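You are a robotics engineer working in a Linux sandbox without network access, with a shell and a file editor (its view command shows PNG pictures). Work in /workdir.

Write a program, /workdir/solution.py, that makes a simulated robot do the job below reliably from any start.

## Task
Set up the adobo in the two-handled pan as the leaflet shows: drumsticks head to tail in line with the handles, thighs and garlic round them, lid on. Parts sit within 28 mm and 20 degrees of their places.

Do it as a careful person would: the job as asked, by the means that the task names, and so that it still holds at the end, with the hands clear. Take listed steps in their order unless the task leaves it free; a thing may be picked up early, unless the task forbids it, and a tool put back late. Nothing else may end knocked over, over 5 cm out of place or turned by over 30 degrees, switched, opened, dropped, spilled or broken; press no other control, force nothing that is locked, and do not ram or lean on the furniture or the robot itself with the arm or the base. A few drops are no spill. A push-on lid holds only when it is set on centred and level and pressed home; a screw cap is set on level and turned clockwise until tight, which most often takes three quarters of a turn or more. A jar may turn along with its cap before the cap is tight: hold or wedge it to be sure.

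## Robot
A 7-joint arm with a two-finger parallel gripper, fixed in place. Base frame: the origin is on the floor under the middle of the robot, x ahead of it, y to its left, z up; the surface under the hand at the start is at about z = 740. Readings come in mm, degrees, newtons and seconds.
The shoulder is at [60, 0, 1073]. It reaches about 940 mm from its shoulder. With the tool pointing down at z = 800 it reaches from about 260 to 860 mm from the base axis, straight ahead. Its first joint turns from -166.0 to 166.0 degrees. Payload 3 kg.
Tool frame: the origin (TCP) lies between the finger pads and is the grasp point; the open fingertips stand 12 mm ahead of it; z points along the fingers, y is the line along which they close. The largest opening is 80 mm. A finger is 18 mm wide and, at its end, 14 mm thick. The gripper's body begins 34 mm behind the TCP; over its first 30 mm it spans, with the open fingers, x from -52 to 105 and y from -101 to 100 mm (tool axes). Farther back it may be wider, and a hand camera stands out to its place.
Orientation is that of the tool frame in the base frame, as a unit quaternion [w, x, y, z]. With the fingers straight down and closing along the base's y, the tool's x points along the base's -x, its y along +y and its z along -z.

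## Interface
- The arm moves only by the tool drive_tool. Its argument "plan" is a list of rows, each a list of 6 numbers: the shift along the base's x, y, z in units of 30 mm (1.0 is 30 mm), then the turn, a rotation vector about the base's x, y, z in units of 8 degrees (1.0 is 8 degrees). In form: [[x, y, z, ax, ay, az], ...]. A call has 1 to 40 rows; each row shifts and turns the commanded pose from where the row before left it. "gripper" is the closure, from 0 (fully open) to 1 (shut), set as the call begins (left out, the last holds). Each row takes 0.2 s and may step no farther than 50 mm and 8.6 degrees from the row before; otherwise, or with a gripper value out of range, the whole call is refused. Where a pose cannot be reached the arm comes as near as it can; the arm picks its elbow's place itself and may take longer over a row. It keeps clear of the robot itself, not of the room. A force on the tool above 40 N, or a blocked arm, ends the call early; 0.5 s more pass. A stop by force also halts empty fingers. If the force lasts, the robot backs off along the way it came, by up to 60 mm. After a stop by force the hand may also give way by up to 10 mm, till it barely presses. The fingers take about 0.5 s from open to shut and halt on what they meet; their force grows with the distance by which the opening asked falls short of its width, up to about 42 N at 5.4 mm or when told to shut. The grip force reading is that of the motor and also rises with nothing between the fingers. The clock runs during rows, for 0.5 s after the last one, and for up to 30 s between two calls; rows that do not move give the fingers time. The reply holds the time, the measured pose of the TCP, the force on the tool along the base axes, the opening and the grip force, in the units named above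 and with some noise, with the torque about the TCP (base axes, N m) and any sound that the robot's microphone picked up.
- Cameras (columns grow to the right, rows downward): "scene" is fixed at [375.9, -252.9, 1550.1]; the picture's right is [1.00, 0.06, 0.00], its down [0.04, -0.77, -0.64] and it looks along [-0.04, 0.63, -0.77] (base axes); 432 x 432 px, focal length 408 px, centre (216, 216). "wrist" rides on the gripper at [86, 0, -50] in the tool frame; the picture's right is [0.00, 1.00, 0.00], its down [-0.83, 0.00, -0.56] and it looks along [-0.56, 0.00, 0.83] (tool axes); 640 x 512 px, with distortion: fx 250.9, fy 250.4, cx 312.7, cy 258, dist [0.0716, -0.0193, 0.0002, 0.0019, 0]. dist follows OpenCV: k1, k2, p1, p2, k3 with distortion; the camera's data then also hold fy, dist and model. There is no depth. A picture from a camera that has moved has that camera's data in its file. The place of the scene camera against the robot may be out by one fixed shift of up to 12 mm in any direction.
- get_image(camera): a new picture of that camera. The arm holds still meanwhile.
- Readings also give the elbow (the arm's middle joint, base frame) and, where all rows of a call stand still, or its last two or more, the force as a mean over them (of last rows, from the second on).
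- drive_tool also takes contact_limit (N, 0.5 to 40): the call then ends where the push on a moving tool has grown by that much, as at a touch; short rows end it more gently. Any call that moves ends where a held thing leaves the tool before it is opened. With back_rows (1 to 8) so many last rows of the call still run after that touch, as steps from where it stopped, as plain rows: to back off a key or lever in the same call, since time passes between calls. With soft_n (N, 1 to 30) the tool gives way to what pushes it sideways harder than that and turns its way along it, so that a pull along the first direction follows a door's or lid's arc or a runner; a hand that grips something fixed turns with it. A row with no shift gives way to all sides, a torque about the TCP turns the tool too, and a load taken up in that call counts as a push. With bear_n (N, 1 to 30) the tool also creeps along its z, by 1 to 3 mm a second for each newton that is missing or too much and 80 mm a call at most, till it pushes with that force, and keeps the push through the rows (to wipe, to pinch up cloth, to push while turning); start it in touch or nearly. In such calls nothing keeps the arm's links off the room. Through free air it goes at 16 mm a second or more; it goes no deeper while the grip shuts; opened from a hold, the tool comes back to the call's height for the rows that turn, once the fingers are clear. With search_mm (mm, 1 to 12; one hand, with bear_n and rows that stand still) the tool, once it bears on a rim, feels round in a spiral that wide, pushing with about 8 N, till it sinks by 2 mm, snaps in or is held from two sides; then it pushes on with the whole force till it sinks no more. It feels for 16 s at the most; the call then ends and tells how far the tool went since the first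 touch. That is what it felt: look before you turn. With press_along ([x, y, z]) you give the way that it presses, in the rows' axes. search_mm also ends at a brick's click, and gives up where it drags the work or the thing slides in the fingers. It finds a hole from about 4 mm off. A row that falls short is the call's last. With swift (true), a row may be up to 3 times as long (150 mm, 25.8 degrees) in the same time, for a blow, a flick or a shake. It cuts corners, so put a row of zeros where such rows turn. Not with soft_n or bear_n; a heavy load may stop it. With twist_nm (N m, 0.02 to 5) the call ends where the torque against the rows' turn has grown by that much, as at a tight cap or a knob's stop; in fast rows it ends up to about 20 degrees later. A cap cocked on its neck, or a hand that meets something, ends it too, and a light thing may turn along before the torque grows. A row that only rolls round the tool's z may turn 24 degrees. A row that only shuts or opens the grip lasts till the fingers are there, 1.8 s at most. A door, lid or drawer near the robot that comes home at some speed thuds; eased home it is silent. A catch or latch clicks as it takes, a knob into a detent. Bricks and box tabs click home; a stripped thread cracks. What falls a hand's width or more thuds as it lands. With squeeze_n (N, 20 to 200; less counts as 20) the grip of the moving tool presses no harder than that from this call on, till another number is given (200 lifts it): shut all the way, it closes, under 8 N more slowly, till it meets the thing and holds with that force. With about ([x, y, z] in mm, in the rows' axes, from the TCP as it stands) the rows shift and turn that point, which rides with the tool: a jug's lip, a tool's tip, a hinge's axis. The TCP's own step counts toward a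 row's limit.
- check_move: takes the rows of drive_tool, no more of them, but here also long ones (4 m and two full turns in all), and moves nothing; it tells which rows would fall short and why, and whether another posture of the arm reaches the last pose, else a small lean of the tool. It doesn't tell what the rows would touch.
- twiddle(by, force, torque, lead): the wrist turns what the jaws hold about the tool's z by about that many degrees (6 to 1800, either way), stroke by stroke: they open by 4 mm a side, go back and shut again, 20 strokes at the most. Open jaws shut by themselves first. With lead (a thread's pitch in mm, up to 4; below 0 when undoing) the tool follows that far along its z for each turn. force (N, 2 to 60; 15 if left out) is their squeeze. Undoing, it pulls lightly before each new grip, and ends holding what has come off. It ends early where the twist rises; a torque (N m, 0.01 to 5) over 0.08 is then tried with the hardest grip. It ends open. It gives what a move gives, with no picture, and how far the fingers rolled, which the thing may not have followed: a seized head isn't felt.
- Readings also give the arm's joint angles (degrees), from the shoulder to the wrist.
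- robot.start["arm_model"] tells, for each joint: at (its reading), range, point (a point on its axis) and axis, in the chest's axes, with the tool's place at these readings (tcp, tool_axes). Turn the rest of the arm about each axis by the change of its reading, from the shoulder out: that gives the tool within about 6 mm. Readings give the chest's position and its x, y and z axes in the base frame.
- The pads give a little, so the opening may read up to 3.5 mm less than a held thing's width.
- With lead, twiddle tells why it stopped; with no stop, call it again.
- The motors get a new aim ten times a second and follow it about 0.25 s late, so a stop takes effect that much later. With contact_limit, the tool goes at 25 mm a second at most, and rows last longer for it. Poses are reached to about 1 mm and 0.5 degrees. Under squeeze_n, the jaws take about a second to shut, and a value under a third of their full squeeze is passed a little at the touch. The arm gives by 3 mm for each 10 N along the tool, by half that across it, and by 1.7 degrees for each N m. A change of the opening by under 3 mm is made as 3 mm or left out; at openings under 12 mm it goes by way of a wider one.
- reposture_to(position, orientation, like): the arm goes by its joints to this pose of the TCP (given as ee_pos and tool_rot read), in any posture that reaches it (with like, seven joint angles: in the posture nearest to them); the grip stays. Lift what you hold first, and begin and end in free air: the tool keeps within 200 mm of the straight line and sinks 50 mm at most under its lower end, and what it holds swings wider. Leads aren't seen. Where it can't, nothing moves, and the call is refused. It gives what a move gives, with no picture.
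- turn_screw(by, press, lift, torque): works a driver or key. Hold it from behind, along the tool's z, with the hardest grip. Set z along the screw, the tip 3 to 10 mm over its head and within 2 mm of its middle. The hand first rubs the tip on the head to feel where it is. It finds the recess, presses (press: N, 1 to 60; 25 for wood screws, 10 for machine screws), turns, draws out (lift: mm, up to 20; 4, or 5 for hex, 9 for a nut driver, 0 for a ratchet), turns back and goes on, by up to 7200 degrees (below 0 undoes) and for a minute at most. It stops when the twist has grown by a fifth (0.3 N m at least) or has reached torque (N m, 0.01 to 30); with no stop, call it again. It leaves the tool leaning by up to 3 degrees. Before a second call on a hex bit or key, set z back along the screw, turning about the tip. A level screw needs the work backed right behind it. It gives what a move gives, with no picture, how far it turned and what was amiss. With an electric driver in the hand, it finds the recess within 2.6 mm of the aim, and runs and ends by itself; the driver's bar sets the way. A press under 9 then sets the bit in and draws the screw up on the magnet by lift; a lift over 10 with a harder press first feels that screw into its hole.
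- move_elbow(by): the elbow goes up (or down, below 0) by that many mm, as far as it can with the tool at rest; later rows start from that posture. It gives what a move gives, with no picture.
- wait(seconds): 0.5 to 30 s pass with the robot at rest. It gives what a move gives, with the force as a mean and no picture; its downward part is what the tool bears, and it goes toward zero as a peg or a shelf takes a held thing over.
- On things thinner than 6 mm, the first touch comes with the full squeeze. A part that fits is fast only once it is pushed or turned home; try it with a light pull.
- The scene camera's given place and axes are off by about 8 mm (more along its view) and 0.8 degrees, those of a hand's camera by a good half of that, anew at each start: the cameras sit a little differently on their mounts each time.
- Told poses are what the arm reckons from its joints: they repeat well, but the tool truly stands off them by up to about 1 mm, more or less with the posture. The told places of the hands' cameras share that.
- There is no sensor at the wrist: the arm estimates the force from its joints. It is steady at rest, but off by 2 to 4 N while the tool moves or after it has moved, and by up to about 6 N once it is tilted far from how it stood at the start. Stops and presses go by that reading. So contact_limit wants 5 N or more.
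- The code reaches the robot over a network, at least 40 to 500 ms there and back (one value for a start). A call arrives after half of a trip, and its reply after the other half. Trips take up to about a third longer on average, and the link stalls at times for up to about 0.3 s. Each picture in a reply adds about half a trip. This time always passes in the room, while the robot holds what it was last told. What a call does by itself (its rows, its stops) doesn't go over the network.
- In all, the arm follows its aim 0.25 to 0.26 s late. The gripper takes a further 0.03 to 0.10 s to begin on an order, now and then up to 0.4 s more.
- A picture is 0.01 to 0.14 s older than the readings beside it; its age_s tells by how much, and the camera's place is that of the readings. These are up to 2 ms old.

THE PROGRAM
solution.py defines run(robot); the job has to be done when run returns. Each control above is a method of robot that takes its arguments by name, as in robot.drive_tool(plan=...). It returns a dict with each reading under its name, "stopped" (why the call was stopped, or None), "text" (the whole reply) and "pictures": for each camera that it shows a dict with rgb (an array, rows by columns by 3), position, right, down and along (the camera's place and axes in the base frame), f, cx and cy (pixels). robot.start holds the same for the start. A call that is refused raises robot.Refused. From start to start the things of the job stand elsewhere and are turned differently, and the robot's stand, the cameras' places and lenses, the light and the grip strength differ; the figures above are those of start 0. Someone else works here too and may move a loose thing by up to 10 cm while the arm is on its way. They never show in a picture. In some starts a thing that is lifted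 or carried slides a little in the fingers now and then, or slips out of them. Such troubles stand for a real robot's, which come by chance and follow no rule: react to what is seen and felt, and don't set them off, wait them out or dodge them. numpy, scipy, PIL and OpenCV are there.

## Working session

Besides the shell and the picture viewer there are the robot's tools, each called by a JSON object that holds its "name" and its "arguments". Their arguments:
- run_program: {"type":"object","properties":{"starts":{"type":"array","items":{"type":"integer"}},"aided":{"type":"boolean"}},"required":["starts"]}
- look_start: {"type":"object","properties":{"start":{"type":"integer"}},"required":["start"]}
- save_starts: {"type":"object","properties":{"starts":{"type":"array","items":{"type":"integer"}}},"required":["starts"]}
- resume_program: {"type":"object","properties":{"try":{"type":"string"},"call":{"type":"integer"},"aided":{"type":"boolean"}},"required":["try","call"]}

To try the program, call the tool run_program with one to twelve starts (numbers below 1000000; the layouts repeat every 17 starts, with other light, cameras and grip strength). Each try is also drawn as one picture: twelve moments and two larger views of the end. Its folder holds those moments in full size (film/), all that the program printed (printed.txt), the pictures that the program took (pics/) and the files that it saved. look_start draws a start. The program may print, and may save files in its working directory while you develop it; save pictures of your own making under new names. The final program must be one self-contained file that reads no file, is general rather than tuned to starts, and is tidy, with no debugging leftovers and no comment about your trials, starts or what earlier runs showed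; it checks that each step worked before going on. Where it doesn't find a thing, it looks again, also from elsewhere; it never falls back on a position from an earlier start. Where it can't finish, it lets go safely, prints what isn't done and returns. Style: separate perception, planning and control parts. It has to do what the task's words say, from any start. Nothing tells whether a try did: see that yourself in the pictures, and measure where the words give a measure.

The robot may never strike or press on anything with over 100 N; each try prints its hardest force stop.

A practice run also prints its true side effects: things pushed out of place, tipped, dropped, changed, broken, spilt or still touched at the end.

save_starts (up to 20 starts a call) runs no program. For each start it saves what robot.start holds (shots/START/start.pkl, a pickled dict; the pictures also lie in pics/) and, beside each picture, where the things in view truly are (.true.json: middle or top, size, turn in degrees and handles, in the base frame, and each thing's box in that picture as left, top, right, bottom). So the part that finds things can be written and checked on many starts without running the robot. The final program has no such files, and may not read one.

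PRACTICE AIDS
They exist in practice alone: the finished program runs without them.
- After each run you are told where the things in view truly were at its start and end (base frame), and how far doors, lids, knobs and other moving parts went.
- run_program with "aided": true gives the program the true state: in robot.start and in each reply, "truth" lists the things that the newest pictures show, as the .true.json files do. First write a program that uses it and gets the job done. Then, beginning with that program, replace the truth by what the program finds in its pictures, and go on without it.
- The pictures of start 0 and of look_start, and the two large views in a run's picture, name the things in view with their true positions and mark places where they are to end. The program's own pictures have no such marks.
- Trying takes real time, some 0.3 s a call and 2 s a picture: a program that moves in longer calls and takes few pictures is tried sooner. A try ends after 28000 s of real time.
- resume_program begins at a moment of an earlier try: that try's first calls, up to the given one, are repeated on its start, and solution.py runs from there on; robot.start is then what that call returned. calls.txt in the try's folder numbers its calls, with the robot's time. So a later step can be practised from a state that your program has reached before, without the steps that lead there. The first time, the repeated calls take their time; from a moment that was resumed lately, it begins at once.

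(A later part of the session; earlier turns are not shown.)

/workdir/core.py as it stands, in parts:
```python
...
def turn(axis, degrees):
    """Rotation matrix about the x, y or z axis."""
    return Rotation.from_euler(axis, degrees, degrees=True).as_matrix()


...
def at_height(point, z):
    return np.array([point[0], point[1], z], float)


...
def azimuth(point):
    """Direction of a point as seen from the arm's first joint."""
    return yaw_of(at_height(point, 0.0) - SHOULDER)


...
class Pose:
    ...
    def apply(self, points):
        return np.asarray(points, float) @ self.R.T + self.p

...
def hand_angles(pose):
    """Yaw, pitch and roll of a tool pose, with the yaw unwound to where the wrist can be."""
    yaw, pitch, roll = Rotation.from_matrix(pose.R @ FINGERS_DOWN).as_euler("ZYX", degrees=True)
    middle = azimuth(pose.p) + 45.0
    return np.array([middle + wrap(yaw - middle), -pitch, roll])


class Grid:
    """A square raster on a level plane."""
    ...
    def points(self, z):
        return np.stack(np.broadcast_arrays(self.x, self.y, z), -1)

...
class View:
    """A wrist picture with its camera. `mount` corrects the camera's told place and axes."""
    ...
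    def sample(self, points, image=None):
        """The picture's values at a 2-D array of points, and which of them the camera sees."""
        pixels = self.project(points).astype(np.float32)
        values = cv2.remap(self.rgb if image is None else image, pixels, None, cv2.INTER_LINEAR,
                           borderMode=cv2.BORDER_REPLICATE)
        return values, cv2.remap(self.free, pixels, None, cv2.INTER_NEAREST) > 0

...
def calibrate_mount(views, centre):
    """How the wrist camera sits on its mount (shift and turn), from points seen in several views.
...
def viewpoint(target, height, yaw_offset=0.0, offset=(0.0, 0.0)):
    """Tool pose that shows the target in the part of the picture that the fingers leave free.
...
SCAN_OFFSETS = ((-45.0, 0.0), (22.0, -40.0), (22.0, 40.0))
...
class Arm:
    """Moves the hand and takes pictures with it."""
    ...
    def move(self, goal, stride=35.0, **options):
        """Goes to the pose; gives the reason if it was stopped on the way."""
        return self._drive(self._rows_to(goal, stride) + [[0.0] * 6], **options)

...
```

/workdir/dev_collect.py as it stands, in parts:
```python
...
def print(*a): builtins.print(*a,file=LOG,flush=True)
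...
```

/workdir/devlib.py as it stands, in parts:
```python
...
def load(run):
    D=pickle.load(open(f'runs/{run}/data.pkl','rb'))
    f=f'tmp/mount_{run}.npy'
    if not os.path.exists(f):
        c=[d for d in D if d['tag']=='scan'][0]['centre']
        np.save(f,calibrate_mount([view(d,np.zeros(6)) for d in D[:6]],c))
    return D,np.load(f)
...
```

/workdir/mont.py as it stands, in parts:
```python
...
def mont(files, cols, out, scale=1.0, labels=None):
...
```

```bash
cd /workdir && cat build.py devlib.py mont.py dev_collect.py; cat explore3.py; ls runs tmp
```

```text
import glob,sys
s=''.join(open(f).read() for f in sorted(glob.glob('/workdir/src/*.py')))
open('/workdir/core.py','w').write(s)
if len(sys.argv)>1:
    open('/workdir/solution.py','w').write(s+(open(sys.argv[1]).read() if sys.argv[1]!='final' else ''))
import pickle,os,numpy as np,cv2,core
from core import *
from mont import mont
def view(d,mount): return View(d['pic'],Pose(*d['tool']),d['w'],mount)
def load(run):
    D=pickle.load(open(f'runs/{run}/data.pkl','rb'))
    f=f'tmp/mount_{run}.npy'
    if not os.path.exists(f):
        c=[d for d in D if d['tag']=='scan'][0]['centre']
        np.save(f,calibrate_mount([view(d,np.zeros(6)) for d in D[:6]],c))
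    return D,np.load(f)
def scans(run):
    D,m=load(run); S=[d for d in D if d['tag']=='scan']
    for i in range(0,len(S)-2,3):
        T={(t['name'],tuple(t['centre'])):t for d in S[i:i+3] for t in d['truth']}
        yield Scan([view(d,m) for d in S[i:i+3]],S[i]['centre']),list(T.values())
def hmap(s):
    c=cv2.applyColorMap(np.uint8(np.clip((s.height-734)*3,0,255)),cv2.COLORMAP_JET); c[~s.known]//=3; return c
RUNS=[f'009_start{s}' for s in (3,10,12,13,14,15)]
import cv2, numpy as np, sys
def mont(files, cols, out, scale=1.0, labels=None):
    ims=[cv2.imread(f) if isinstance(f,str) else f for f in files]
    h=max(i.shape[0] for i in ims); w=max(i.shape[1] for i in ims)
    rows=(len(ims)+cols-1)//cols
    M=np.zeros((rows*h,cols*w,3),np.uint8)
    for k,i in enumerate(ims):
        i=i.copy()
        cv2.putText(i,str(labels[k] if labels else k),(5,20),0,0.7,(0,255,255),2)
        M[k//cols*h:k//cols*h+i.shape[0],k%cols*w:k%cols*w+i.shape[1]]=i
    if scale!=1: M=cv2.resize(M,None,fx=scale,fy=scale,interpolation=cv2.INTER_AREA if scale<1 else cv2.INTER_CUBIC)
    cv2.imwrite(out,M)


import pickle, builtins
LOG=open('log.txt','w')
def print(*a): builtins.print(*a,file=LOG,flush=True)
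class Rec:
    def __init__(s,r): s.r=r; s.start=r.start; s.truth=None; s.pic=None
    def drive_tool(s,**k): return s.r.drive_tool(**k)
    def get_image(s,**k):
        o=s.r.get_image(**k); s.truth=o.get('truth'); s.pic=o['pictures']['wrist']; return o
def run(robot):
    rec=Rec(robot); arm=Arm(rec); data=[]
    rng=np.random.default_rng(int(abs(robot.start['pictures']['scene']['position'][0])*10))
    def snap(tag):
        v=arm.picture(); data.append(dict(tag=tag,pic=rec.pic,tool=(v.tool.p,v.tool.R),w=v.opening,truth=rec.truth)); return v
    def scan(c,tag):
        T={}
        for o in SCAN_OFFSETS:
            arm.move(viewpoint(c,270,0,o),gripper=0.0); snap(tag); data[-1]['centre']=np.array(c,float)
        return rec.truth
    try:
        T=robot.start['truth']; get=lambda T,n:[t for t in T if n in t['name']]
        pc=np.array(get(T,'handled')[0]['centre']); food=np.mean([t['centre'] for t in get(T,'chicken')+get(T,'garlic')],0)
        arm.move(arm.pose.raised_to(1060))
        arm.move(viewpoint(pc,360)); snap('cal')
        arm.move(viewpoint(food,300,85,(-60,60))); snap('cal')
        arm.move(viewpoint(food,300,-60,(0,-70))); snap('cal')
        T=scan(food,'scan')
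        items=get(T,'chicken')+get(T,'garlic')
        items.sort(key=lambda t:('drum' in t['name'])+rng.random()*.9)
        for k,t in enumerate(items):
            c=np.array(t['centre']); yaw=t['yaw'] if 'garlic' not in t['name'] else azimuth(c)
            yaw=min([yaw,yaw+180],key=lambda y:abs(wrap(y-azimuth(c)-30)))
            gx={'k':-20,'h':-12,'d':0}[t['name'][-1]]
            g=Pose(at_height(c+gx*heading(t['yaw']),{'k':766,'h':762,'d':764}[t['name'][-1]]),hand_axes(yaw))
            arm.move(g.raised_to(900),gripper=1-66/80); arm.move(g.raised_to(830)); snap('hover'); arm.move(g.raised_to(800)); arm.move(g,contact_limit=8); arm.set_opening(0,squeeze_n=40)
            print(t['name'],arm.opening,arm.reading['grasp_force']); snap('grip')
            print(arm.move(g.raised_to(870),20))
            mode=rng.choice(['pan','pan','pan','table','tray'])
            u=(food-pc)*[1,1,0]; u/=np.linalg.norm(u)
            tp={'pan':pc+heading(rng.uniform(0,360))*rng.uniform(0,95),'table':food+u*rng.uniform(165,185)+np.cross(UP,u)*rng.uniform(-30,120),'tray':c}[mode]
            R=hand_axes(azimuth(tp)+rng.uniform(-60,110),rng.uniform(-15,15)*(rng.random()<.5),rng.choice([0,0,0,35,-35]))
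            print(arm.move(Pose(at_height(tp,870),R),25)); snap('held')
            arm.set_opening(80)
            arm.move(arm.pose.raised_to(930))
            T=scan({'pan':pc,'table':food+u*100,'tray':food}[mode],'scan')
            print(mode,[(x['name'][-5:],x['tilt'],x['foot_top_z'][0]) for x in get(T,'chicken')+get(T,'garlic')])
            for j in range(k+1,len(items)):
                m=[x for x in get(T,items[j]['name']) if level_distance(x['centre'],items[j]['centre'])<25]
                if m: items[j]=m[0]
    finally:
        pickle.dump(data,open('data.pkl','wb'))
import numpy as np, pickle, cv2, builtins
LOG=open('log.txt','w')
def print(*a): builtins.print(*a,file=LOG,flush=True)
from scipy.spatial.transform import Rotation as Rot

def R_of(q): return Rot.from_quat([q[1],q[2],q[3],q[0]])
FLIP=Rot.from_matrix(np.diag([-1.,1,-1]))
def ori(yaw,pitch=0,roll=0): return Rot.from_euler('ZYX',[yaw,-pitch,roll],degrees=True)*FLIP
az=lambda p:np.degrees(np.arctan2(p[1],p[0]-60))
def unwrap(yaw,p): return (yaw-az(p)+135)%360-135+az(p)
def rz(a,v): return Rot.from_euler('z',a,degrees=True).apply(v)
class A:
    def __init__(s,r): s.r=r; s.last=r.start; s.pics=[]
    def go(s,p,ang,step=35,**k):
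        p0=np.array(s.last['ee_pos']); R0=R_of(s.last['tool_rot'])
        a0=(R0*FLIP.inv()).as_euler('ZYX',degrees=True)*[1,-1,1]; a0[0]=unwrap(a0[0],p0)
        a1=np.array(ang,float); a1[0]=unwrap(a1[0],p)
        d=np.array(p)-p0
        n=int(max(1,np.ceil(np.linalg.norm(d)/step),np.ceil(np.linalg.norm(a1-a0)/7.5)))
        Rs=[R0]+[ori(*(a0+(a1-a0)*(i+1)/n)) for i in range(n)]
        rows=[list(d/n/30)+list((Rs[i+1]*Rs[i].inv()).as_rotvec(degrees=True)/8) for i in range(n)]+[[0]*6]
        for i in range(0,len(rows),40):
            s.last=s.r.drive_tool(plan=rows[i:i+40],**k)
            if s.last['stopped']: break
        if s.last['stopped'] or np.linalg.norm(np.array(s.last['ee_pos'])-p)>2: print('  go',np.round(p),s.last['ee_pos'],s.last['stopped'],s.last['wrist_force'],s.last['joint angles'])
        return s.last
    def grip(s,w,**k):
        s.last=s.r.drive_tool(plan=[[0]*6]*3,gripper=1-w/80,**k)
        print('  grip',round(w,1),s.last['grip_width'],s.last['grasp_force'],s.last['wrist_force'],s.last['ee_pos'],s.last['stopped'])
    def snap(s,tag):
        r=s.r.get_image(camera='wrist')
        s.pics.append(dict(tag=tag,pic=r['pictures']['wrist'],ee=s.last['ee_pos'],rot=s.last['tool_rot'],w=s.last['grip_width'],truth=r.get('truth')))
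        return r['truth']
def near(T,name,p):
    c=[t for t in T if name in t['name']]
    return min(c,key=lambda t:np.linalg.norm(np.array(t['centre'])[:2]-p[:2])) if c else None
def show(tag,t,pan):
    if t is None: print('  ',tag,None); return
    print('  ',tag,np.round(rz(-pan['yaw'],np.array(t['centre'])-[*pan['centre'][:2],0])),(t['yaw']-pan['yaw']+180)%360-180,'tilt',t['tilt'],t['foot_top_z'])
def run(robot):
  a=A(robot)
  try:
    T=robot.start['truth']
    get=lambda n:[t for t in T if n in t['name']]
    pan=get('handled')[0]; lid=get('lid')[0]
    if np.cos(np.radians(pan['yaw']+90-az(pan['centre'])))<0: pan['yaw']+=180
    pc=np.array([*pan['centre'][:2],0]); py=pan['yaw']
    D=get('drumstick');H=get('thigh');G=get('garlic')
    p=np.array(a.last['ee_pos']); a.go([p[0],p[1],1080],(az(p),0,0))
    seq=[-15,35,85] if az(p)<35 else [85,35,-15]
    for z in seq:
        q=np.array([60,0,1080])+rz(z,[490,0,0])
        a.go((np.array(a.last['ee_pos'])+q)/2*[1.05,1.05,1],(az((np.array(a.last['ee_pos'])+q)/2),-5,0))
        a.go(q,(z,-5,0)); a.snap('survey')
    food=np.mean([t['centre'] for t in D+H+G],0)
    def look(tag,target,yaw,pitch,dist,side=0):
        R=ori(yaw,pitch); p=np.array(target)-R.apply([-0.39,0,0.92])*dist-R.apply([86,side,-50])
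        a.go(p,(yaw,pitch,0)); return a.snap(tag)
    look('pantop',pan['centre'],az(pc),-20,330)
    look('tray',food,az(food)+80,-5,270)
    look('tray',food,az(food)-60,-10,270)
    look('tray',food,az(food),-22,270,-35)
    look('tray',food,az(food),-22,270,35)
    jobs=[(H[0],None),]
    jobs=[(D[0],(0,-1,-90),-22,769,769,64),(D[1],(-57,0,90),-22,770,780,64),(D[2],(57,0,90),-32,770,780,54),
          (H[0],(0,92,0),-12,766,798,70),(H[1],(0,-93,180),-12,766,798,70),(G[0],(-103,0,0),0,767,780,64),(G[1],(103,0,0),0,767,780,64)]
    for t,(tx,ty,tyaw),gx,gz,rz_,ow in jobs:
        name=t['name'].split()[-1] if 'garlic' not in t['name'] else 'garlic'
        print(name)
        c=np.array(t['centre'])
        a.go([c[0],c[1],900],(az(c),0,0),gripper=1-ow/80)
        t=near(a.snap('pre'),name,c) or t; print('  moved',np.array(t['centre'])-c); c=np.array(t['centre'])
        oy=t['yaw'] if name!='garlic' else D[0]['yaw']+90
        turn=py+tyaw-oy
        g=c+rz(oy,[gx,0,0]); g[2]=gz
        tp=pc+rz(py,[tx,ty,0])+rz(py+tyaw,[gx,0,0]); tp[2]=rz_
        yaw=min([oy,oy+180],key=lambda y:max(abs(unwrap(y,g)-az(g)-45),abs(unwrap(y+turn,tp)-az(tp)-45)))
        a.go([g[0],g[1],830],(yaw,0,0)); a.go([g[0],g[1],800],(yaw,0,0))
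        a.snap('above')
        a.go(g,(yaw,0,0),contact_limit=8)
        a.grip(0,squeeze_n=30)
        a.go([g[0],g[1],860],(yaw,0,0),step=20)
        show('lifted',near(a.snap('lifted'),name,c),dict(centre=c,yaw=oy))
        a.go([tp[0],tp[1],860],(yaw+turn,0,0),step=25)
        roll=0
        if name=='thigh': roll=10*np.sign(np.dot(rz(yaw+turn,[0,1,0]),tp-pc))
        a.go([tp[0],tp[1],825],(yaw+turn,0,roll),step=25)
        show('over',near(a.snap('over'),name,tp),pan)
        a.go(tp,(yaw+turn,0,roll),contact_limit=6)
        show('down',near(a.snap('down'),name,tp),pan)
        a.grip(min(80,a.last['grip_width']+6))
        a.go([tp[0],tp[1],880],(yaw+turn,0,roll),step=15)
        a.go([pc[0],pc[1],960],(az(pc),-20,0),gripper=0)
        T=a.snap('pan'); n=near(T,'handled',pc); print('  pan moved',np.array(n['centre'][:2])-pc[:2]); pc=np.array([*n['centre'][:2],0]); pan['centre']=n['centre']
        for t in T:
            if np.linalg.norm((np.array(t['centre'])-pc)[:2])<140 and 'pan' not in t['name']: show(t['name'][-9:],t,pan)
    a.go(np.array(a.last['ee_pos'])+rz(az(pc),[0,60,0]),(az(pc),-20,0)); a.snap('pan2')
    c=np.array(lid['centre']); pt=float(np.clip((np.hypot(c[0]-60,c[1])-770)/3.2,0,25)); o=(az(c),pt,0)
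    a.go(c*[1,1,0]+rz(az(c),[-60,0,980]),o,gripper=0)
    lid=near(a.snap('lidfar'),'lid',c); print('lid moved',np.array(lid['centre'])-c); c=np.array(lid['centre'])
    a.go([c[0],c[1],900],o,gripper=0)
    a.snap('lidpre')
    a.go([c[0],c[1],825],o)
    a.snap('lidabove')
    a.go([c[0],c[1],794],o,contact_limit=6)
    a.grip(0,squeeze_n=60)
    a.snap('lidgrip')
    a.go([c[0],c[1],885],o,step=15); print(a.last['wrist_force'],a.last['grip_width'])
    show('lid',near(a.snap('lidlift'),'lid',c),lid)
    o=(az(pc),pt,0)
    a.go([pc[0],pc[1],885],o,step=20)
    show('lid',near(a.snap('lidover'),'lid',c),pan)
    a.go([pc[0],pc[1],850],o,contact_limit=10)
    show('lid',near(a.snap('liddown'),'lid',c),pan)
    a.grip(80)
    a.go([pc[0],pc[1],1000],o)
    show('lid',near(look('end',pan['centre'],az(pc),-20,330),'lid',c),pan)
  finally:
    pickle.dump(a.pics,open('views.pkl','wb'))
runs:
002_start1
003_start0
004_start0
005_start0
006_start11
007_start11
008_start1
008_start2
008_start4
008_start5
008_start6
008_start7
008_start8
008_start9
009_start10
009_start12
009_start13
009_start14
009_start15
009_start3

tmp:
a.png
b.png
c.png
d.png
fix0.npy
fix1.npy
fix11.npy
fix2.npy
fix6.npy
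fix7.npy
fix8.npy
fix9.npy
mount_009_start10.npy
mount_009_start12.npy
mount_009_start13.npy
mount_009_start14.npy
mount_009_start15.npy
mount_009_start3.npy
occ.pkl
panel4.png
rect.pkl
```

```bash
cd /workdir && cat carve.py; cat start0/pics/000_wrist.json; cat shots/3/pics/000_scene.true.json | head -c 2500; ls shots/3 shots/3/pics; cat runs/009_start12/calls.txt | tail -20
```

```text
from geo import *
from mont import mont
V=pickle.load(open('runs/006_start11/views.pkl','rb')); fix=np.load('tmp/fix11.npy')
views=[View(v['pic'],fix) for v in V[3:]]
mont([V[i]['pic']['rgb'][150:450,120:520,::-1] for i in (4,6,8,10,18,21,22,23,24)],3,'tmp/a.png')
objs={'drum':([(385,-75),(459,-79),(533,-84)],-94),'thigh':([(606,-79),(601,-169)],-4)}
out={}
ims=[]
for n,(cs,yaw) in objs.items():
    x,y,z=np.meshgrid(np.arange(-70,71.),np.arange(-35,36.),np.arange(744,790.),indexing='ij')
    R=Rot.from_euler('z',yaw,degrees=True).as_matrix()
    bg=np.zeros(x.shape)
    for c in cs:
        X=np.stack([x,y,z],-1)@R.T+[c[0],c[1],0]
        for v in views:
            f=v.rgb.astype(np.float32); ch=(f[...,0]-f[...,2])/(f.sum(-1)+30)
            m=(ch>0.075).astype(np.uint8)
            n_,l,st,_=cv2.connectedComponentsWithStats(1-m,connectivity=4)
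            m=(m|(st[l,4]<150)).astype(np.float32)
            m[330:,:250]=1;m[330:,380:]=1
            uv=v.project(X).astype(np.float32).reshape(len(x),-1,2)
            bg+=cv2.remap(1-m,uv[...,0],uv[...,1],cv2.INTER_LINEAR).reshape(x.shape)
    occ=bg<3.5
    out[n]=occ
    print(n,x[occ].min(),x[occ].max(),y[occ].min(),y[occ].max(),z[occ].min(),z[occ].max(),x[occ].mean(),y[occ].mean(),z[occ].mean())
    for xx in range(-60,61,6):
        o=occ[xx+70]
        if o.any():
            w=o.sum(0); 
            print(xx,'y',y[xx+70][o].min(),y[xx+70][o].max(),'z',z[xx+70][o].min(),z[xx+70][o].max(),'widest z',744+np.mean(np.where(w>=w.max()-1)[0]).round())
    top=np.where(occ,z-744,0).max(2).T[::-1]; side=occ.sum(1).T[::-1]
    secs=np.hstack([occ[70+k].T[::-1]*50 for k in (-30,0)])[:,:141]
    ims.append(cv2.applyColorMap(cv2.resize(np.uint8(np.vstack([top*6,side*4,secs*4])),None,fx=4,fy=4,interpolation=cv2.INTER_NEAREST),cv2.COLORMAP_JET))
pickle.dump(out,open('tmp/occ.pkl','wb'))
cv2.imwrite('tmp/b.png',np.hstack(ims))
{"position": [238.4, 456.5, 1132.4], "right": [-0.0011, 1.0, -0.0022], "down": [0.8266, 0.0022, 0.5627], "along": [0.5627, -0.0013, -0.8266], "f": 250.9, "cx": 312.7, "cy": 258.0, "fy": 250.4, "dist": [0.0716, -0.0193, 0.0002, 0.0019, 0], "model": "radial", "age_s": 0.047}{"time_s": 0.0, "things": [{"name": "two handled pan", "centre": [294.0, 413.0, 775.0], "size": [294.0, 364.0, 71.0], "yaw": -45.0, "tilt": 0, "foot_top_z": [740.0, 811.0], "box": [130, 145, 320, 255]}, {"name": "seasoned chicken drumstick", "centre": [384.0, 152.0, 763.0], "size": [122.0, 47.0, 38.0], "yaw": -45.0, "tilt": 3, "foot_top_z": [742.0, 784.0], "box": [178, 274, 216, 341]}, {"name": "seasoned chicken drumstick", "centre": [437.0, 204.0, 763.0], "size": [122.0, 47.0, 38.0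], "yaw": -45.0, "tilt": 3, "foot_top_z": [742.0, 784.0], "box": [224, 265, 264, 330]}, {"name": "seasoned chicken drumstick", "centre": [489.0, 256.0, 763.0], "size": [122.0, 47.0, 38.0], "yaw": -45.0, "tilt": 3, "foot_top_z": [742.0, 784.0], "box": [267, 257, 311, 320]}, {"name": "seasoned chicken thigh", "centre": [534.0, 315.0, 761.0], "size": [90.0, 54.0, 34.0], "yaw": 45.0, "tilt": 0, "foot_top_z": [744.0, 778.0], "box": [305, 264, 357, 293]}, {"name": "whole garlic head", "centre": [457.0, 74.0, 764.0], "size": [43.0, 43.0, 41.0], "yaw": -10.0, "tilt": 0, "foot_top_z": [744.0, 785.0], "box": [198, 346, 231, 378]}, {"name": "seasoned chicken thigh", "centre": [598.0, 251.0, 761.0], "size": [90.0, 54.0, 34.0], "yaw": 45.0, "tilt": 0, "foot_top_z": [744.0, 778.0], "box": [330, 301, 387, 334]}, {"name": "whole garlic head", "centre": [534.0, 115.0, 765.0], "size": [43.0, 43.0, 41.0], "yaw": 1.0, "tilt": 1, "foot_top_z": [744.0, 785.0], "box": [264, 347, 297, 379]}, {"name": "knobbed pan lid", "centre": [5.0, 679.0, 771.0], "size": [300.0, 300.0, 63.0], "yaw": -84.0, "tilt": 0, "foot_top_z": [740.0, 803.0], "box": [114, 102, 234, 156]}, {"name": "white enamel tray", "centre": [495.0, 212.0, 747.0], "size": [240.0, 340.0, 14.0], "yaw": -45.0, "tilt": 0, "foot_top_z": [740.0, 754.0], "box": [157, 244, 422, 402]}]}shots/3:
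pics
start.pkl

shots/3/pics:
000_scene.json
000_scene.png
000_scene.true.json
000_wrist.json
000_wrist.png
000_wrist.true.json
120 212.8 s drive_tool
121 213.3 s get_image
122 217.4 s drive_tool
123 219.3 s drive_tool
124 219.7 s get_image
125 221.2 s drive_tool
126 223.7 s drive_tool
127 225.4 s drive_tool
128 225.9 s get_image
129 228.5 s drive_tool
130 232.3 s drive_tool
131 232.7 s get_image
132 234.6 s drive_tool
133 236.2 s drive_tool
134 238.5 s drive_tool
135 238.9 s get_image
136 240.2 s drive_tool
137 240.6 s get_image
138 242.0 s drive_tool
139 242.4 s get_image
```

View /workdir/start0/pics/000_scene.png

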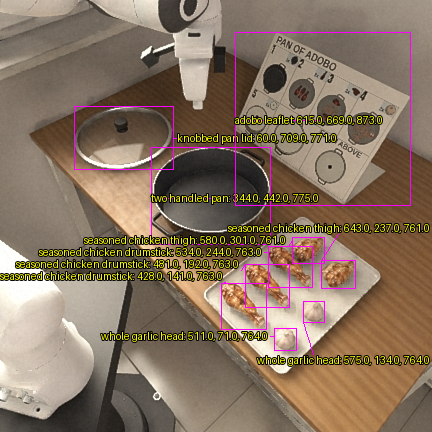

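View /workdir/start0/pics/000_wrist.png

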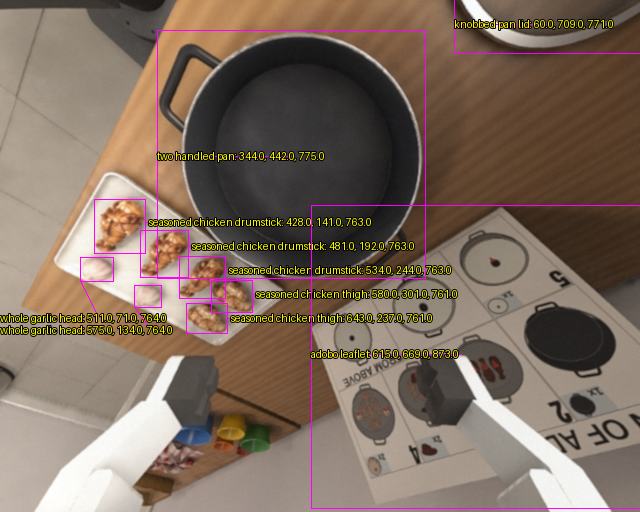

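```bash
cd /workdir && cat > t_resume.py <<'EOF'


def run(robot):
    arm=Arm(robot)
    print(robot.start['text'])
    print(hand_angles(arm.pose))
    for k in range(3):
        print(arm.move(viewpoint(np.array([450.,200,0]),270,0,SCAN_OFFSETS[k]),gripper=0.0)); print(arm.reading['text'])
EOF
python3 build.py t_resume.py; ls runs/009_start12; cat runs/009_start12/log.txt
```

```text
calls.txt
data.pkl
film
film.png
log.txt
pics
printed.txt
solution.py
whole garlic head 41.4 28.2
None
None
pan [('stick', 3, 742.0), ('stick', 1, 743.0), ('stick', 3, 742.0), ('thigh', 0, 744.0), ('thigh', 0, 744.0), (' head', 0, 744.0), (' head', 0, 744.0)]
seasoned chicken thigh 47.2 26.0
None
None
tray [('stick', 3, 742.0), ('stick', 1, 743.0), ('stick', 3, 742.0), ('thigh', 0, 744.0), ('thigh', 0, 744.0), (' head', 0, 744.0), (' head', 0, 744.0)]
seasoned chicken thigh 48.2 28.1
None
None
pan [('stick', 3, 742.0), ('stick', 1, 743.0), ('stick', 3, 742.0), ('thigh', 0, 744.0), ('thigh', 0, 744.0), (' head', 0, 744.0), (' head', 0, 744.0)]
whole garlic head 41.4 28.3
None
None
pan [('stick', 3, 742.0), ('stick', 1, 743.0), ('stick', 3, 742.0), ('thigh', 0, 744.0), ('thigh', 0, 744.0), (' head', 0, 744.0), (' head', 0, 744.0)]
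seasoned chicken drumstick 42.1 26.4
None
None
tray [('stick', 3, 742.0), ('stick', 1, 743.0), ('stick', 3, 742.0), ('thigh', 0, 744.0), ('thigh', 0, 744.0), (' head', 0, 744.0), (' head', 0, 744.0)]
seasoned chicken drumstick 42.1 27.4
None
None
pan [('stick', 3, 742.0), ('stick', 1, 743.0), ('stick', 93, 731.0), ('thigh', 0, 744.0), ('thigh', 0, 744.0), (' head', 0, 744.0), (' head', 0, 744.0)]
seasoned chicken drumstick 43.2 27.7
None
None
pan [('stick', 3, 742.0), ('stick', 171, 730.0), ('stick', 93, 731.0), ('thigh', 0, 744.0), ('thigh', 0, 744.0), (' head', 0, 744.0), (' head', 0, 744.0)]
```

{"name": "resume_program", "arguments": {"try": "009_start12", "call": 134}}

```text
start 12: the program ran to its end; ended at 242 s after 3 calls; force stops 0; side effects: none; picture: runs/010_start12/film.png
truly, at the start (base frame, mm): two handled pan middle [325.0, 410.0, 775.0], turned -40.0 degrees; seasoned chicken drumstick middle [421.0, 133.0, 763.0], turned -45.0 degrees; seasoned chicken drumstick middle [481.0, 189.0, 763.0], turned 131.0 degrees; seasoned chicken drumstick middle [526.0, 237.0, 763.0], turned -45.0 degrees; seasoned chicken thigh middle [572.0, 295.0, 761.0], turned 45.0 degrees; whole garlic head middle [490.0, 27.0, 764.0], turned 32.0 degrees; seasoned chicken thigh middle [635.0, 231.0, 761.0], turned 45.0 degrees; whole garlic head middle [569.0, 127.0, 764.0], turned -45.0 degrees; knobbed pan lid middle [33.0, 673.0, 771.0], turned -73.0 degrees; white enamel tray middle [532.0, 193.0, 747.0], turned -45.0 degrees; adobo leaflet middle [617.0, 597.0, 873.0], turned -36.0 degrees
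truly, at the end (base frame, mm): two handled pan middle [325.0, 410.0, 775.0], turned -40.0 degrees; seasoned chicken drumstick middle [432.0, 117.0, 763.0], turned -55.0 degrees; seasoned chicken drumstick middle [391.0, 461.0, 759.0], turned 148.0 degrees; seasoned chicken drumstick middle [254.0, 324.0, 764.0], turned -45.0 degrees; seasoned chicken thigh middle [574.0, 303.0, 761.0], turned 76.0 degrees; whole garlic head middle [404.0, 347.0, 764.0], turned 122.0 degrees; seasoned chicken thigh middle [286.0, 383.0, 761.0], turned 97.0 degrees; whole garlic head middle [335.0, 428.0, 764.0], turned -35.0 degrees; knobbed pan lid middle [33.0, 673.0, 771.0], turned -73.0 degrees; white enamel tray middle [532.0, 193.0, 747.0], turned -45.0 degrees; adobo leaflet middle [617.0, 597.0, 873.0], turned -36.0 degrees
t: 238.5
ee_pos: [342.8, 412.6, 929.4]
tool_rot: [-0.174, 0.734, -0.64, 0.144]
wrist_force: [-4.5, -2.3, 1.3]
wrist_torque: [0.19, -0.23, 0.06]
grip_width: 79.9
grasp_force: 0.1
joint angles: [96.3, 25.1, -33.3, 112.6, 164.2, -32.7, -198.3]
elbow: [84.2, 199.9, 1330.1]
out of reach, approached as far as the arm can: row 6 (row 6: joint 5, 6 at its end (1 is at the shoulder); short by 2.0 mm and 4.0 degrees)
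joints allow a turn about the tool's z of: [310.0, -10.0]
chest position: [-0.0, -0.1, 1072.8]
chest axes: [[1.0, 0.0, 0.0], [0.0, 1.0, 0.0], [0.0, 0.0, 1.0]]
[ 97.97798687   0.64947096 -26.10760547]
None
t: 239.6
ee_pos: [344.5, 409.3, 928.6]
tool_rot: [-0.174, 0.732, -0.643, 0.144]
wrist_force: [-2.8, 0.8, 0.1]
wrist_torque: [-0.13, -0.03, 0.06]
grip_width: 79.9
grasp_force: 0.1
joint angles: [96.1, 25.0, -33.4, 113.0, 164.1, -32.5, -197.9]
elbow: [84.2, 199.9, 1330.1]
out of reach, approached as far as the arm can: row 1 (row 1: joint 5, 6 at its end (1 is at the shoulder); short by 5.0 mm and 2.0 degrees)
joints allow a turn about the tool's z of: [310.0, -10.0]
chest position: [-0.0, 0.0, 1072.8]
chest axes: [[1.0, 0.0, 0.0], [0.0, 1.0, 0.0], [0.0, 0.0, 1.0]]
None
t: 240.8
ee_pos: [348.0, 406.9, 928.1]
tool_rot: [-0.172, 0.727, -0.65, 0.141]
wrist_force: [-3.0, 0.5, 1.2]
wrist_torque: [-0.08, -0.01, -0.02]
grip_width: 79.9
grasp_force: 0.1
joint angles: [95.0, 24.8, -33.0, 113.0, 164.5, -32.4, -198.1]
elbow: [88.1, 198.9, 1331.1]
out of reach, approached as far as the arm can: row 1 (row 1: joint 5, 6 at its end (1 is at the shoulder); short by 5.0 mm and 2.0 degrees)
joints allow a turn about the tool's z of: [310.0, -10.0]
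chest position: [-0.0, -0.1, 1072.8]
chest axes: [[1.0, 0.0, 0.0], [0.0, 1.0, 0.0], [0.0, 0.0, 1.0]]
None
t: 242.0
ee_pos: [349.3, 405.2, 926.7]
tool_rot: [-0.172, 0.724, -0.653, 0.142]
wrist_force: [-1.5, -1.1, 0.4]
wrist_torque: [0.06, 0.1, 0.12]
grip_width: 79.9
grasp_force: 0.2
joint angles: [94.9, 25.0, -33.1, 113.1, 164.5, -32.3, -197.7]
elbow: [88.0, 198.9, 1330.0]
out of reach, approached as far as the arm can: row 1 (row 1: joint 5, 6 at its end (1 is at the shoulder); short by 4.0 mm and 2.0 degrees)
joints allow a turn about the tool's z of: [310.0, -10.0]
chest position: [-0.0, -0.1, 1072.8]
chest axes: [[1.0, 0.0, 0.0], [0.0, 1.0, 0.0], [0.0, 0.0, 1.0]]
```

```bash
cd /workdir
for s in 8 9; do echo == $s; grep -n -B6 -A8 "left the tool" runs/008_start$s/log.txt | cut -c1-220; done; python3 - <<'EOF'
import pickle
s=pickle.load(open('/workdir/shots/3/start.pkl','rb'))
print({k:(v if k not in('pictures','truth','text') else '...') for k,v in s.items()})
EOF
```

```text
== 8
42-   drumstick [ 57.   0. 763.] 90.0 tilt 3 [742.0, 784.0]
43-   ken thigh [ -0.  98. 761.] 2.0 tilt 0 [744.0, 778.0]
44-thigh
45-  moved [0. 0. 0.]
46-  grip 0 48.0 22.7 [2.4, 0.3, 2.1] [672.6, 243.6, 768.2] None
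47-   lifted [ -1.   1. 851.] 2.0 tilt 3 [832.0, 870.0]
48:  go [304. 346. 825.] [303.2, 345.9, 825.2] stopped in row 3: the held thing left the tool; the commanded pose is now the measured one [1.4, 1.1, -1.2] [80.1, 13.1, -24.0, 144.9, 13.2, 33.6, -92.0]
49-   over [  2. -98. 761.] -165.0 tilt 0 [744.0, 778.0]
50-   down [  2. -98. 761.] -165.0 tilt 0 [744.0, 778.0]
51-  grip 6.0 5.9 0.1 [0.1, -0.4, -0.2] [303.9, 345.8, 798.2] None
52-  pan moved [0. 0.]
53-   drumstick [ -0.  -1. 763.] -90.0 tilt 3 [742.0, 784.0]
54-   drumstick [-57.   0. 763.] 90.0 tilt 3 [742.0, 784.0]
55-   drumstick [ 57.   0. 763.] 90.0 tilt 3 [742.0, 784.0]
56-   ken thigh [ -0.  98. 761.] 2.0 tilt 0 [744.0, 778.0]
== 9
29-   drumstick [ -1.  -1. 763.] -91.0 tilt 3 [742.0, 784.0]
30-   drumstick [-56.  -0. 763.] 89.0 tilt 3 [742.0, 784.0]
31-   drumstick [ 57.   0. 763.] 88.0 tilt 1 [743.0, 783.0]
32-thigh
33-  moved [3. 1. 0.]
34-  grip 0 48.1 25.3 [-0.5, -0.8, 2.5] [541.2, 402.4, 767.4] None
35:  go [541. 402. 860.] [540.4, 402.5, 859.5] stopped in row 6: the held thing left the tool; the commanded pose is now the measured one [-0.2, 0.8, -1.0] [30.5, 30.1, 10.0, 110.0, -8.2, 40.6, -181.5]
36-   lifted [ 16. -17. 761.] 14.0 tilt 0 [744.0, 778.0]
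37-   over [271. 105. 761.] 110.0 tilt 0 [744.0, 778.0]
38-   down [271. 105. 761.] 110.0 tilt 0 [744.0, 778.0]
39-  grip 6.0 6.0 0.0 [0.3, -0.3, 0.4] [375.9, 616.7, 798.0] None
40-  pan moved [0. 0.]
41-   drumstick [ -1.  -1. 763.] -91.0 tilt 3 [742.0, 784.0]
42-   drumstick [-56.  -0. 763.] 89.0 tilt 3 [742.0, 784.0]
43-   drumstick [ 57.   0. 763.] 88.0 tilt 1 [743.0, 783.0]
{'stopped': None, 'text': '...', 't': 0.0, 'ee_pos': [425.9, 232.5, 1065.0], 'tool_rot': [0.0, 0.0, 1.0, 0.0], 'wrist_force': [0.0, 0.0, 0.0], 'wrist_torque': [0.0, 0.0, 0.0], 'grip_width': 80.0, 'grasp_force': 0.0, 'joint angles': [30.6, -19.3, 1.7, 140.2, 0.7, 59.1, 31.9], 'elbow': [36.1, -11.1, 1399.2], 'chest position': [-0.1, 0.2, 1073.0], 'chest axes': [[1.0, 0.0, 0.0], [0.0, 1.0, 0.0], [0.0, 0.0, 1.0]], 'pictures': '...', 'arm_model': {'at': [30.59, -19.27, 1.75, 140.19, 0.67, 59.07, 31.91], 'range': [[-164.0, 164.0], [-99.0, 99.0], [-164.0, 164.0], [6.0, 174.0], [-164.0, 164.0], [-33.0, 179.0], [-209.0, 119.0]], 'point': [[60.0, 0.0, 0.0], [60.0, 0.0, 0.0], [-29.8, -53.1, 298.3], [36.0, -11.3, 325.5], [351.1, 186.0, 198.9], [351.1, 186.0, 198.9], [425.8, 232.5, 91.9]], 'axis': [[0.0, 0.0, 1.0], [-0.5089, 0.8608, 0.0], [-0.284, -0.1679, 0.944], [-0.5335, 0.8457, -0.0101], [0.7282, 0.4533, -0.514], [-0.5284, 0.849, 0.0], [0.0, 0.0, -1.0]], 'slides': [False, False, False, False, False, False, False], 'tcp': [425.8, 232.5, -8.1], 'tool_axes': [[-1.0, 0.0002, 0.0], [0.0002, 1.0, 0.0], [0.0, 0.0, -1.0]]}}
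```

```bash
cd /workdir && python3 - <<'EOF'
import json,numpy as np
for s in range(17):
    T={t['name']:t for f in ('wrist','scene') for t in json.load(open(f'shots/{s}/pics/000_{f}.true.json'))['things']}
    p=T['two handled pan']; az=np.degrees(np.arctan2(p['centre'][1],p['centre'][0]-60)); l=T.get('adobo leaflet'); t=T.get('white enamel tray')
    print(s,'pan y-axis',p['yaw']+90,'az',round(az),'diff',round(p['yaw']+90-az),'leaflet',l and l['yaw']+90,'tray',t and t['yaw']+90)
EOF
cat > devlib8.py <<'EOF'
import pickle,os,numpy as np,cv2
from core import *
from mont import mont
def tool(d):
    w,x,y,z=d['rot']; return Pose(np.array(d['ee'],float),Rotation.from_quat([x,y,z,w]).as_matrix())
def load8(s):
    D=pickle.load(open(f'runs/008_start{s}/views.pkl','rb')); f=f'tmp/mount8_{s}.npy'
    if not os.path.exists(f):
        c=[t for t in D[4]['truth'] if 'tray' in t['name']][0]['centre']
        np.save(f,calibrate_mount([View(d['pic'],tool(d),d['w'],np.zeros(6)) for d in D[3:8]],c))
    return D,np.load(f)
def v8(d,m=np.zeros(6)): return View(d['pic'],tool(d),d['w'],m)
S8=(1,2,4,5,6,7,8,9)
def tr(T,n): return [t for t in T if n in t['name']]
EOF
python3 - <<'EOF'
import sys; sys.path.insert(0,'/workdir')
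from devlib8 import *
ims=[]
for s in S8:
    D,m=load8(s); print(s,m.round(2))
    if s in (1,4,7): ims+=[d['pic']['rgb'][...,::-1] for d in D[:4]]
mont(ims,4,'tmp/a.png',0.6)
EOF
```

```text
0 pan y-axis 50.0 az 57 diff -7 leaflet 44.0 tray None
1 pan y-axis 45.0 az 54 diff -9 leaflet None tray 39.0
2 pan y-axis 44.0 az 60 diff -16 leaflet None tray 50.0
3 pan y-axis 45.0 az 60 diff -15 leaflet None tray 45.0
4 pan y-axis 49.0 az 63 diff -14 leaflet 49.0 tray 45.0
5 pan y-axis 229.0 az 64 diff 165 leaflet None tray None
6 pan y-axis 48.0 az 62 diff -14 leaflet None tray 43.0
7 pan y-axis 44.0 az 58 diff -14 leaflet None tray None
8 pan y-axis 46.0 az 55 diff -9 leaflet None tray None
9 pan y-axis 41.0 az 65 diff -24 leaflet None tray None
10 pan y-axis 44.0 az 64 diff -20 leaflet None tray 40.0
11 pan y-axis -2.0 az 23 diff -25 leaflet None tray -4.0
12 pan y-axis 50.0 az 57 diff -7 leaflet 54.0 tray 45.0
13 pan y-axis -3.0 az 10 diff -13 leaflet None tray 1.0
14 pan y-axis 48.0 az 54 diff -6 leaflet None tray None
15 pan y-axis 47.0 az 66 diff -19 leaflet None tray None
16 pan y-axis 50.0 az 59 diff -9 leaflet None tray 45.0
1 [ 4.26  0.98  5.25  0.05 -0.24 -0.15]
2 [ 4.63 -0.1  -3.8  -0.08 -0.54  0.06]
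4 [ 4.97  2.64  1.21  0.38 -0.53  0.46]
5 [ 2.43  6.56 -3.31  0.02  0.28  0.6 ]
6 [-0.62 -3.78  1.12  0.28  0.05  0.06]
7 [ 2.97 -1.5   9.91 -0.06 -0.39  0.18]
8 [ 1.67 -0.45  3.6   0.28  0.04 -0.57]
9 [ 0.47 -1.67 -2.62  0.37  0.43 -0.06]
```

View /workdir/tmp/a.png

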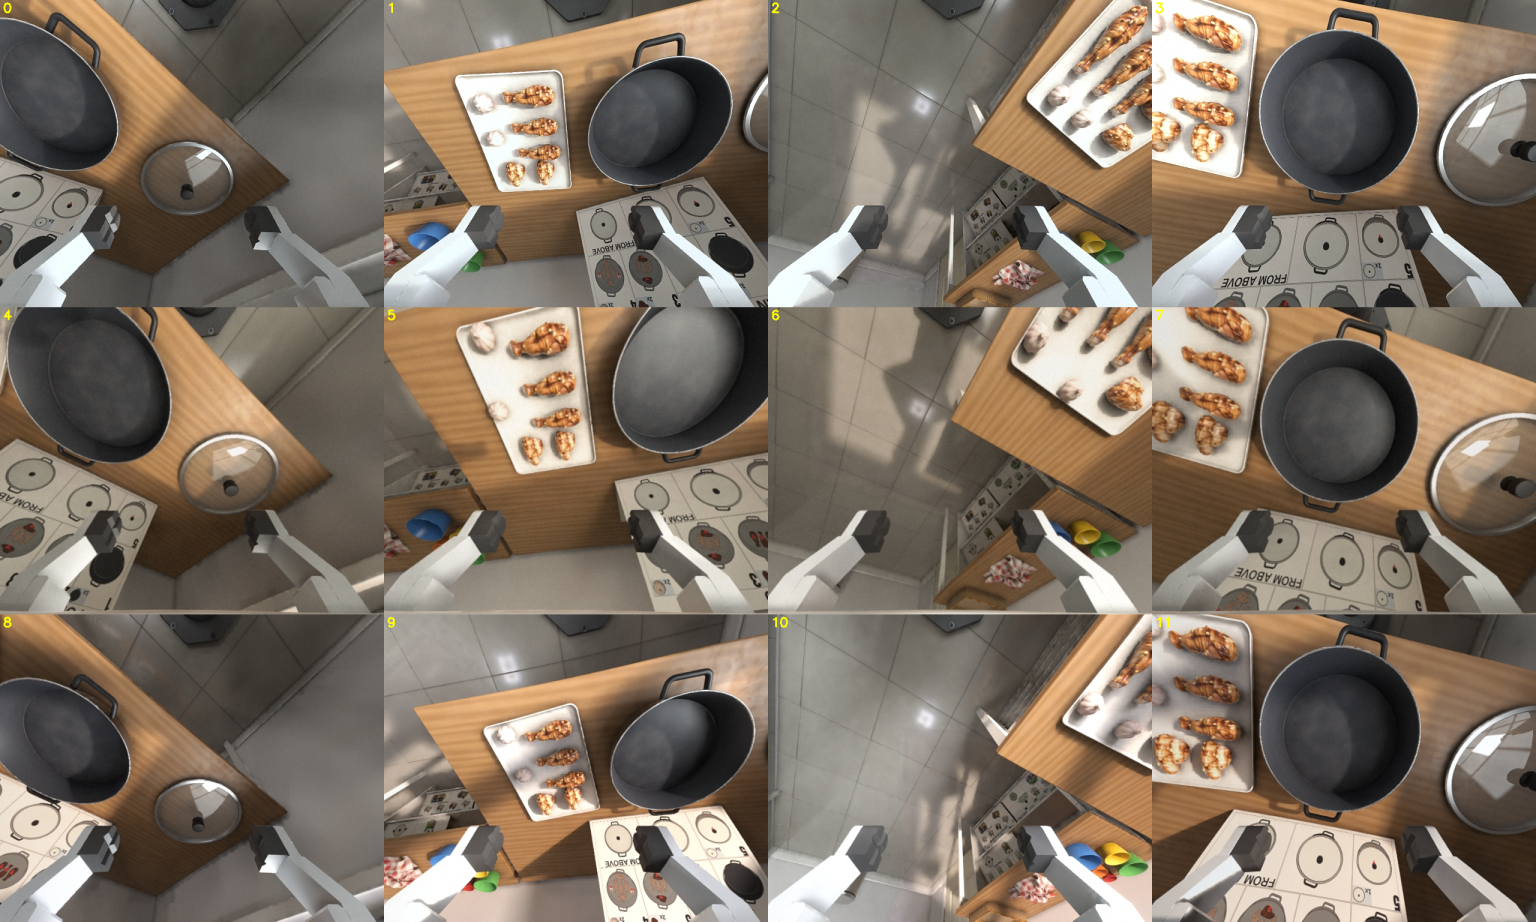

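```bash
cd /workdir && python3 - <<'EOF'
import sys; sys.path.insert(0,'/workdir')
from devlib8 import *
ims=[];prof=[]
for s in (1,4,7):
    D,m=load8(s)
    d=D[3]; p=tr(d['truth'],'handled')[0]; g=Grid((0,0),210,1.0); P=Pose(at_height(p['centre'],0),turn('z',p['yaw']))
    ims.append(v8(d,m).sample(P.apply(g.points(800.)))[0][::-1,:,::-1])
    for tag,z in (('lidfar',748),('lidpre',803),('end',812)):
        d=[x for x in D if x['tag']==tag][0]; p=tr(d['truth'],'lid')[0]; P=Pose(at_height(p['centre'],0),turn('z',azimuth(p['centre'])-90))
        g2=Grid((0,0),210,1.0) if tag!='lidpre' else Grid((0,0),52.5,.25)
        ims.append(v8(d,m).sample(P.apply(g2.points(float(z))))[0][::-1,:,::-1])
mont(ims,4,'tmp/a.png',0.9)
EOF
```

```text
(no output)
```

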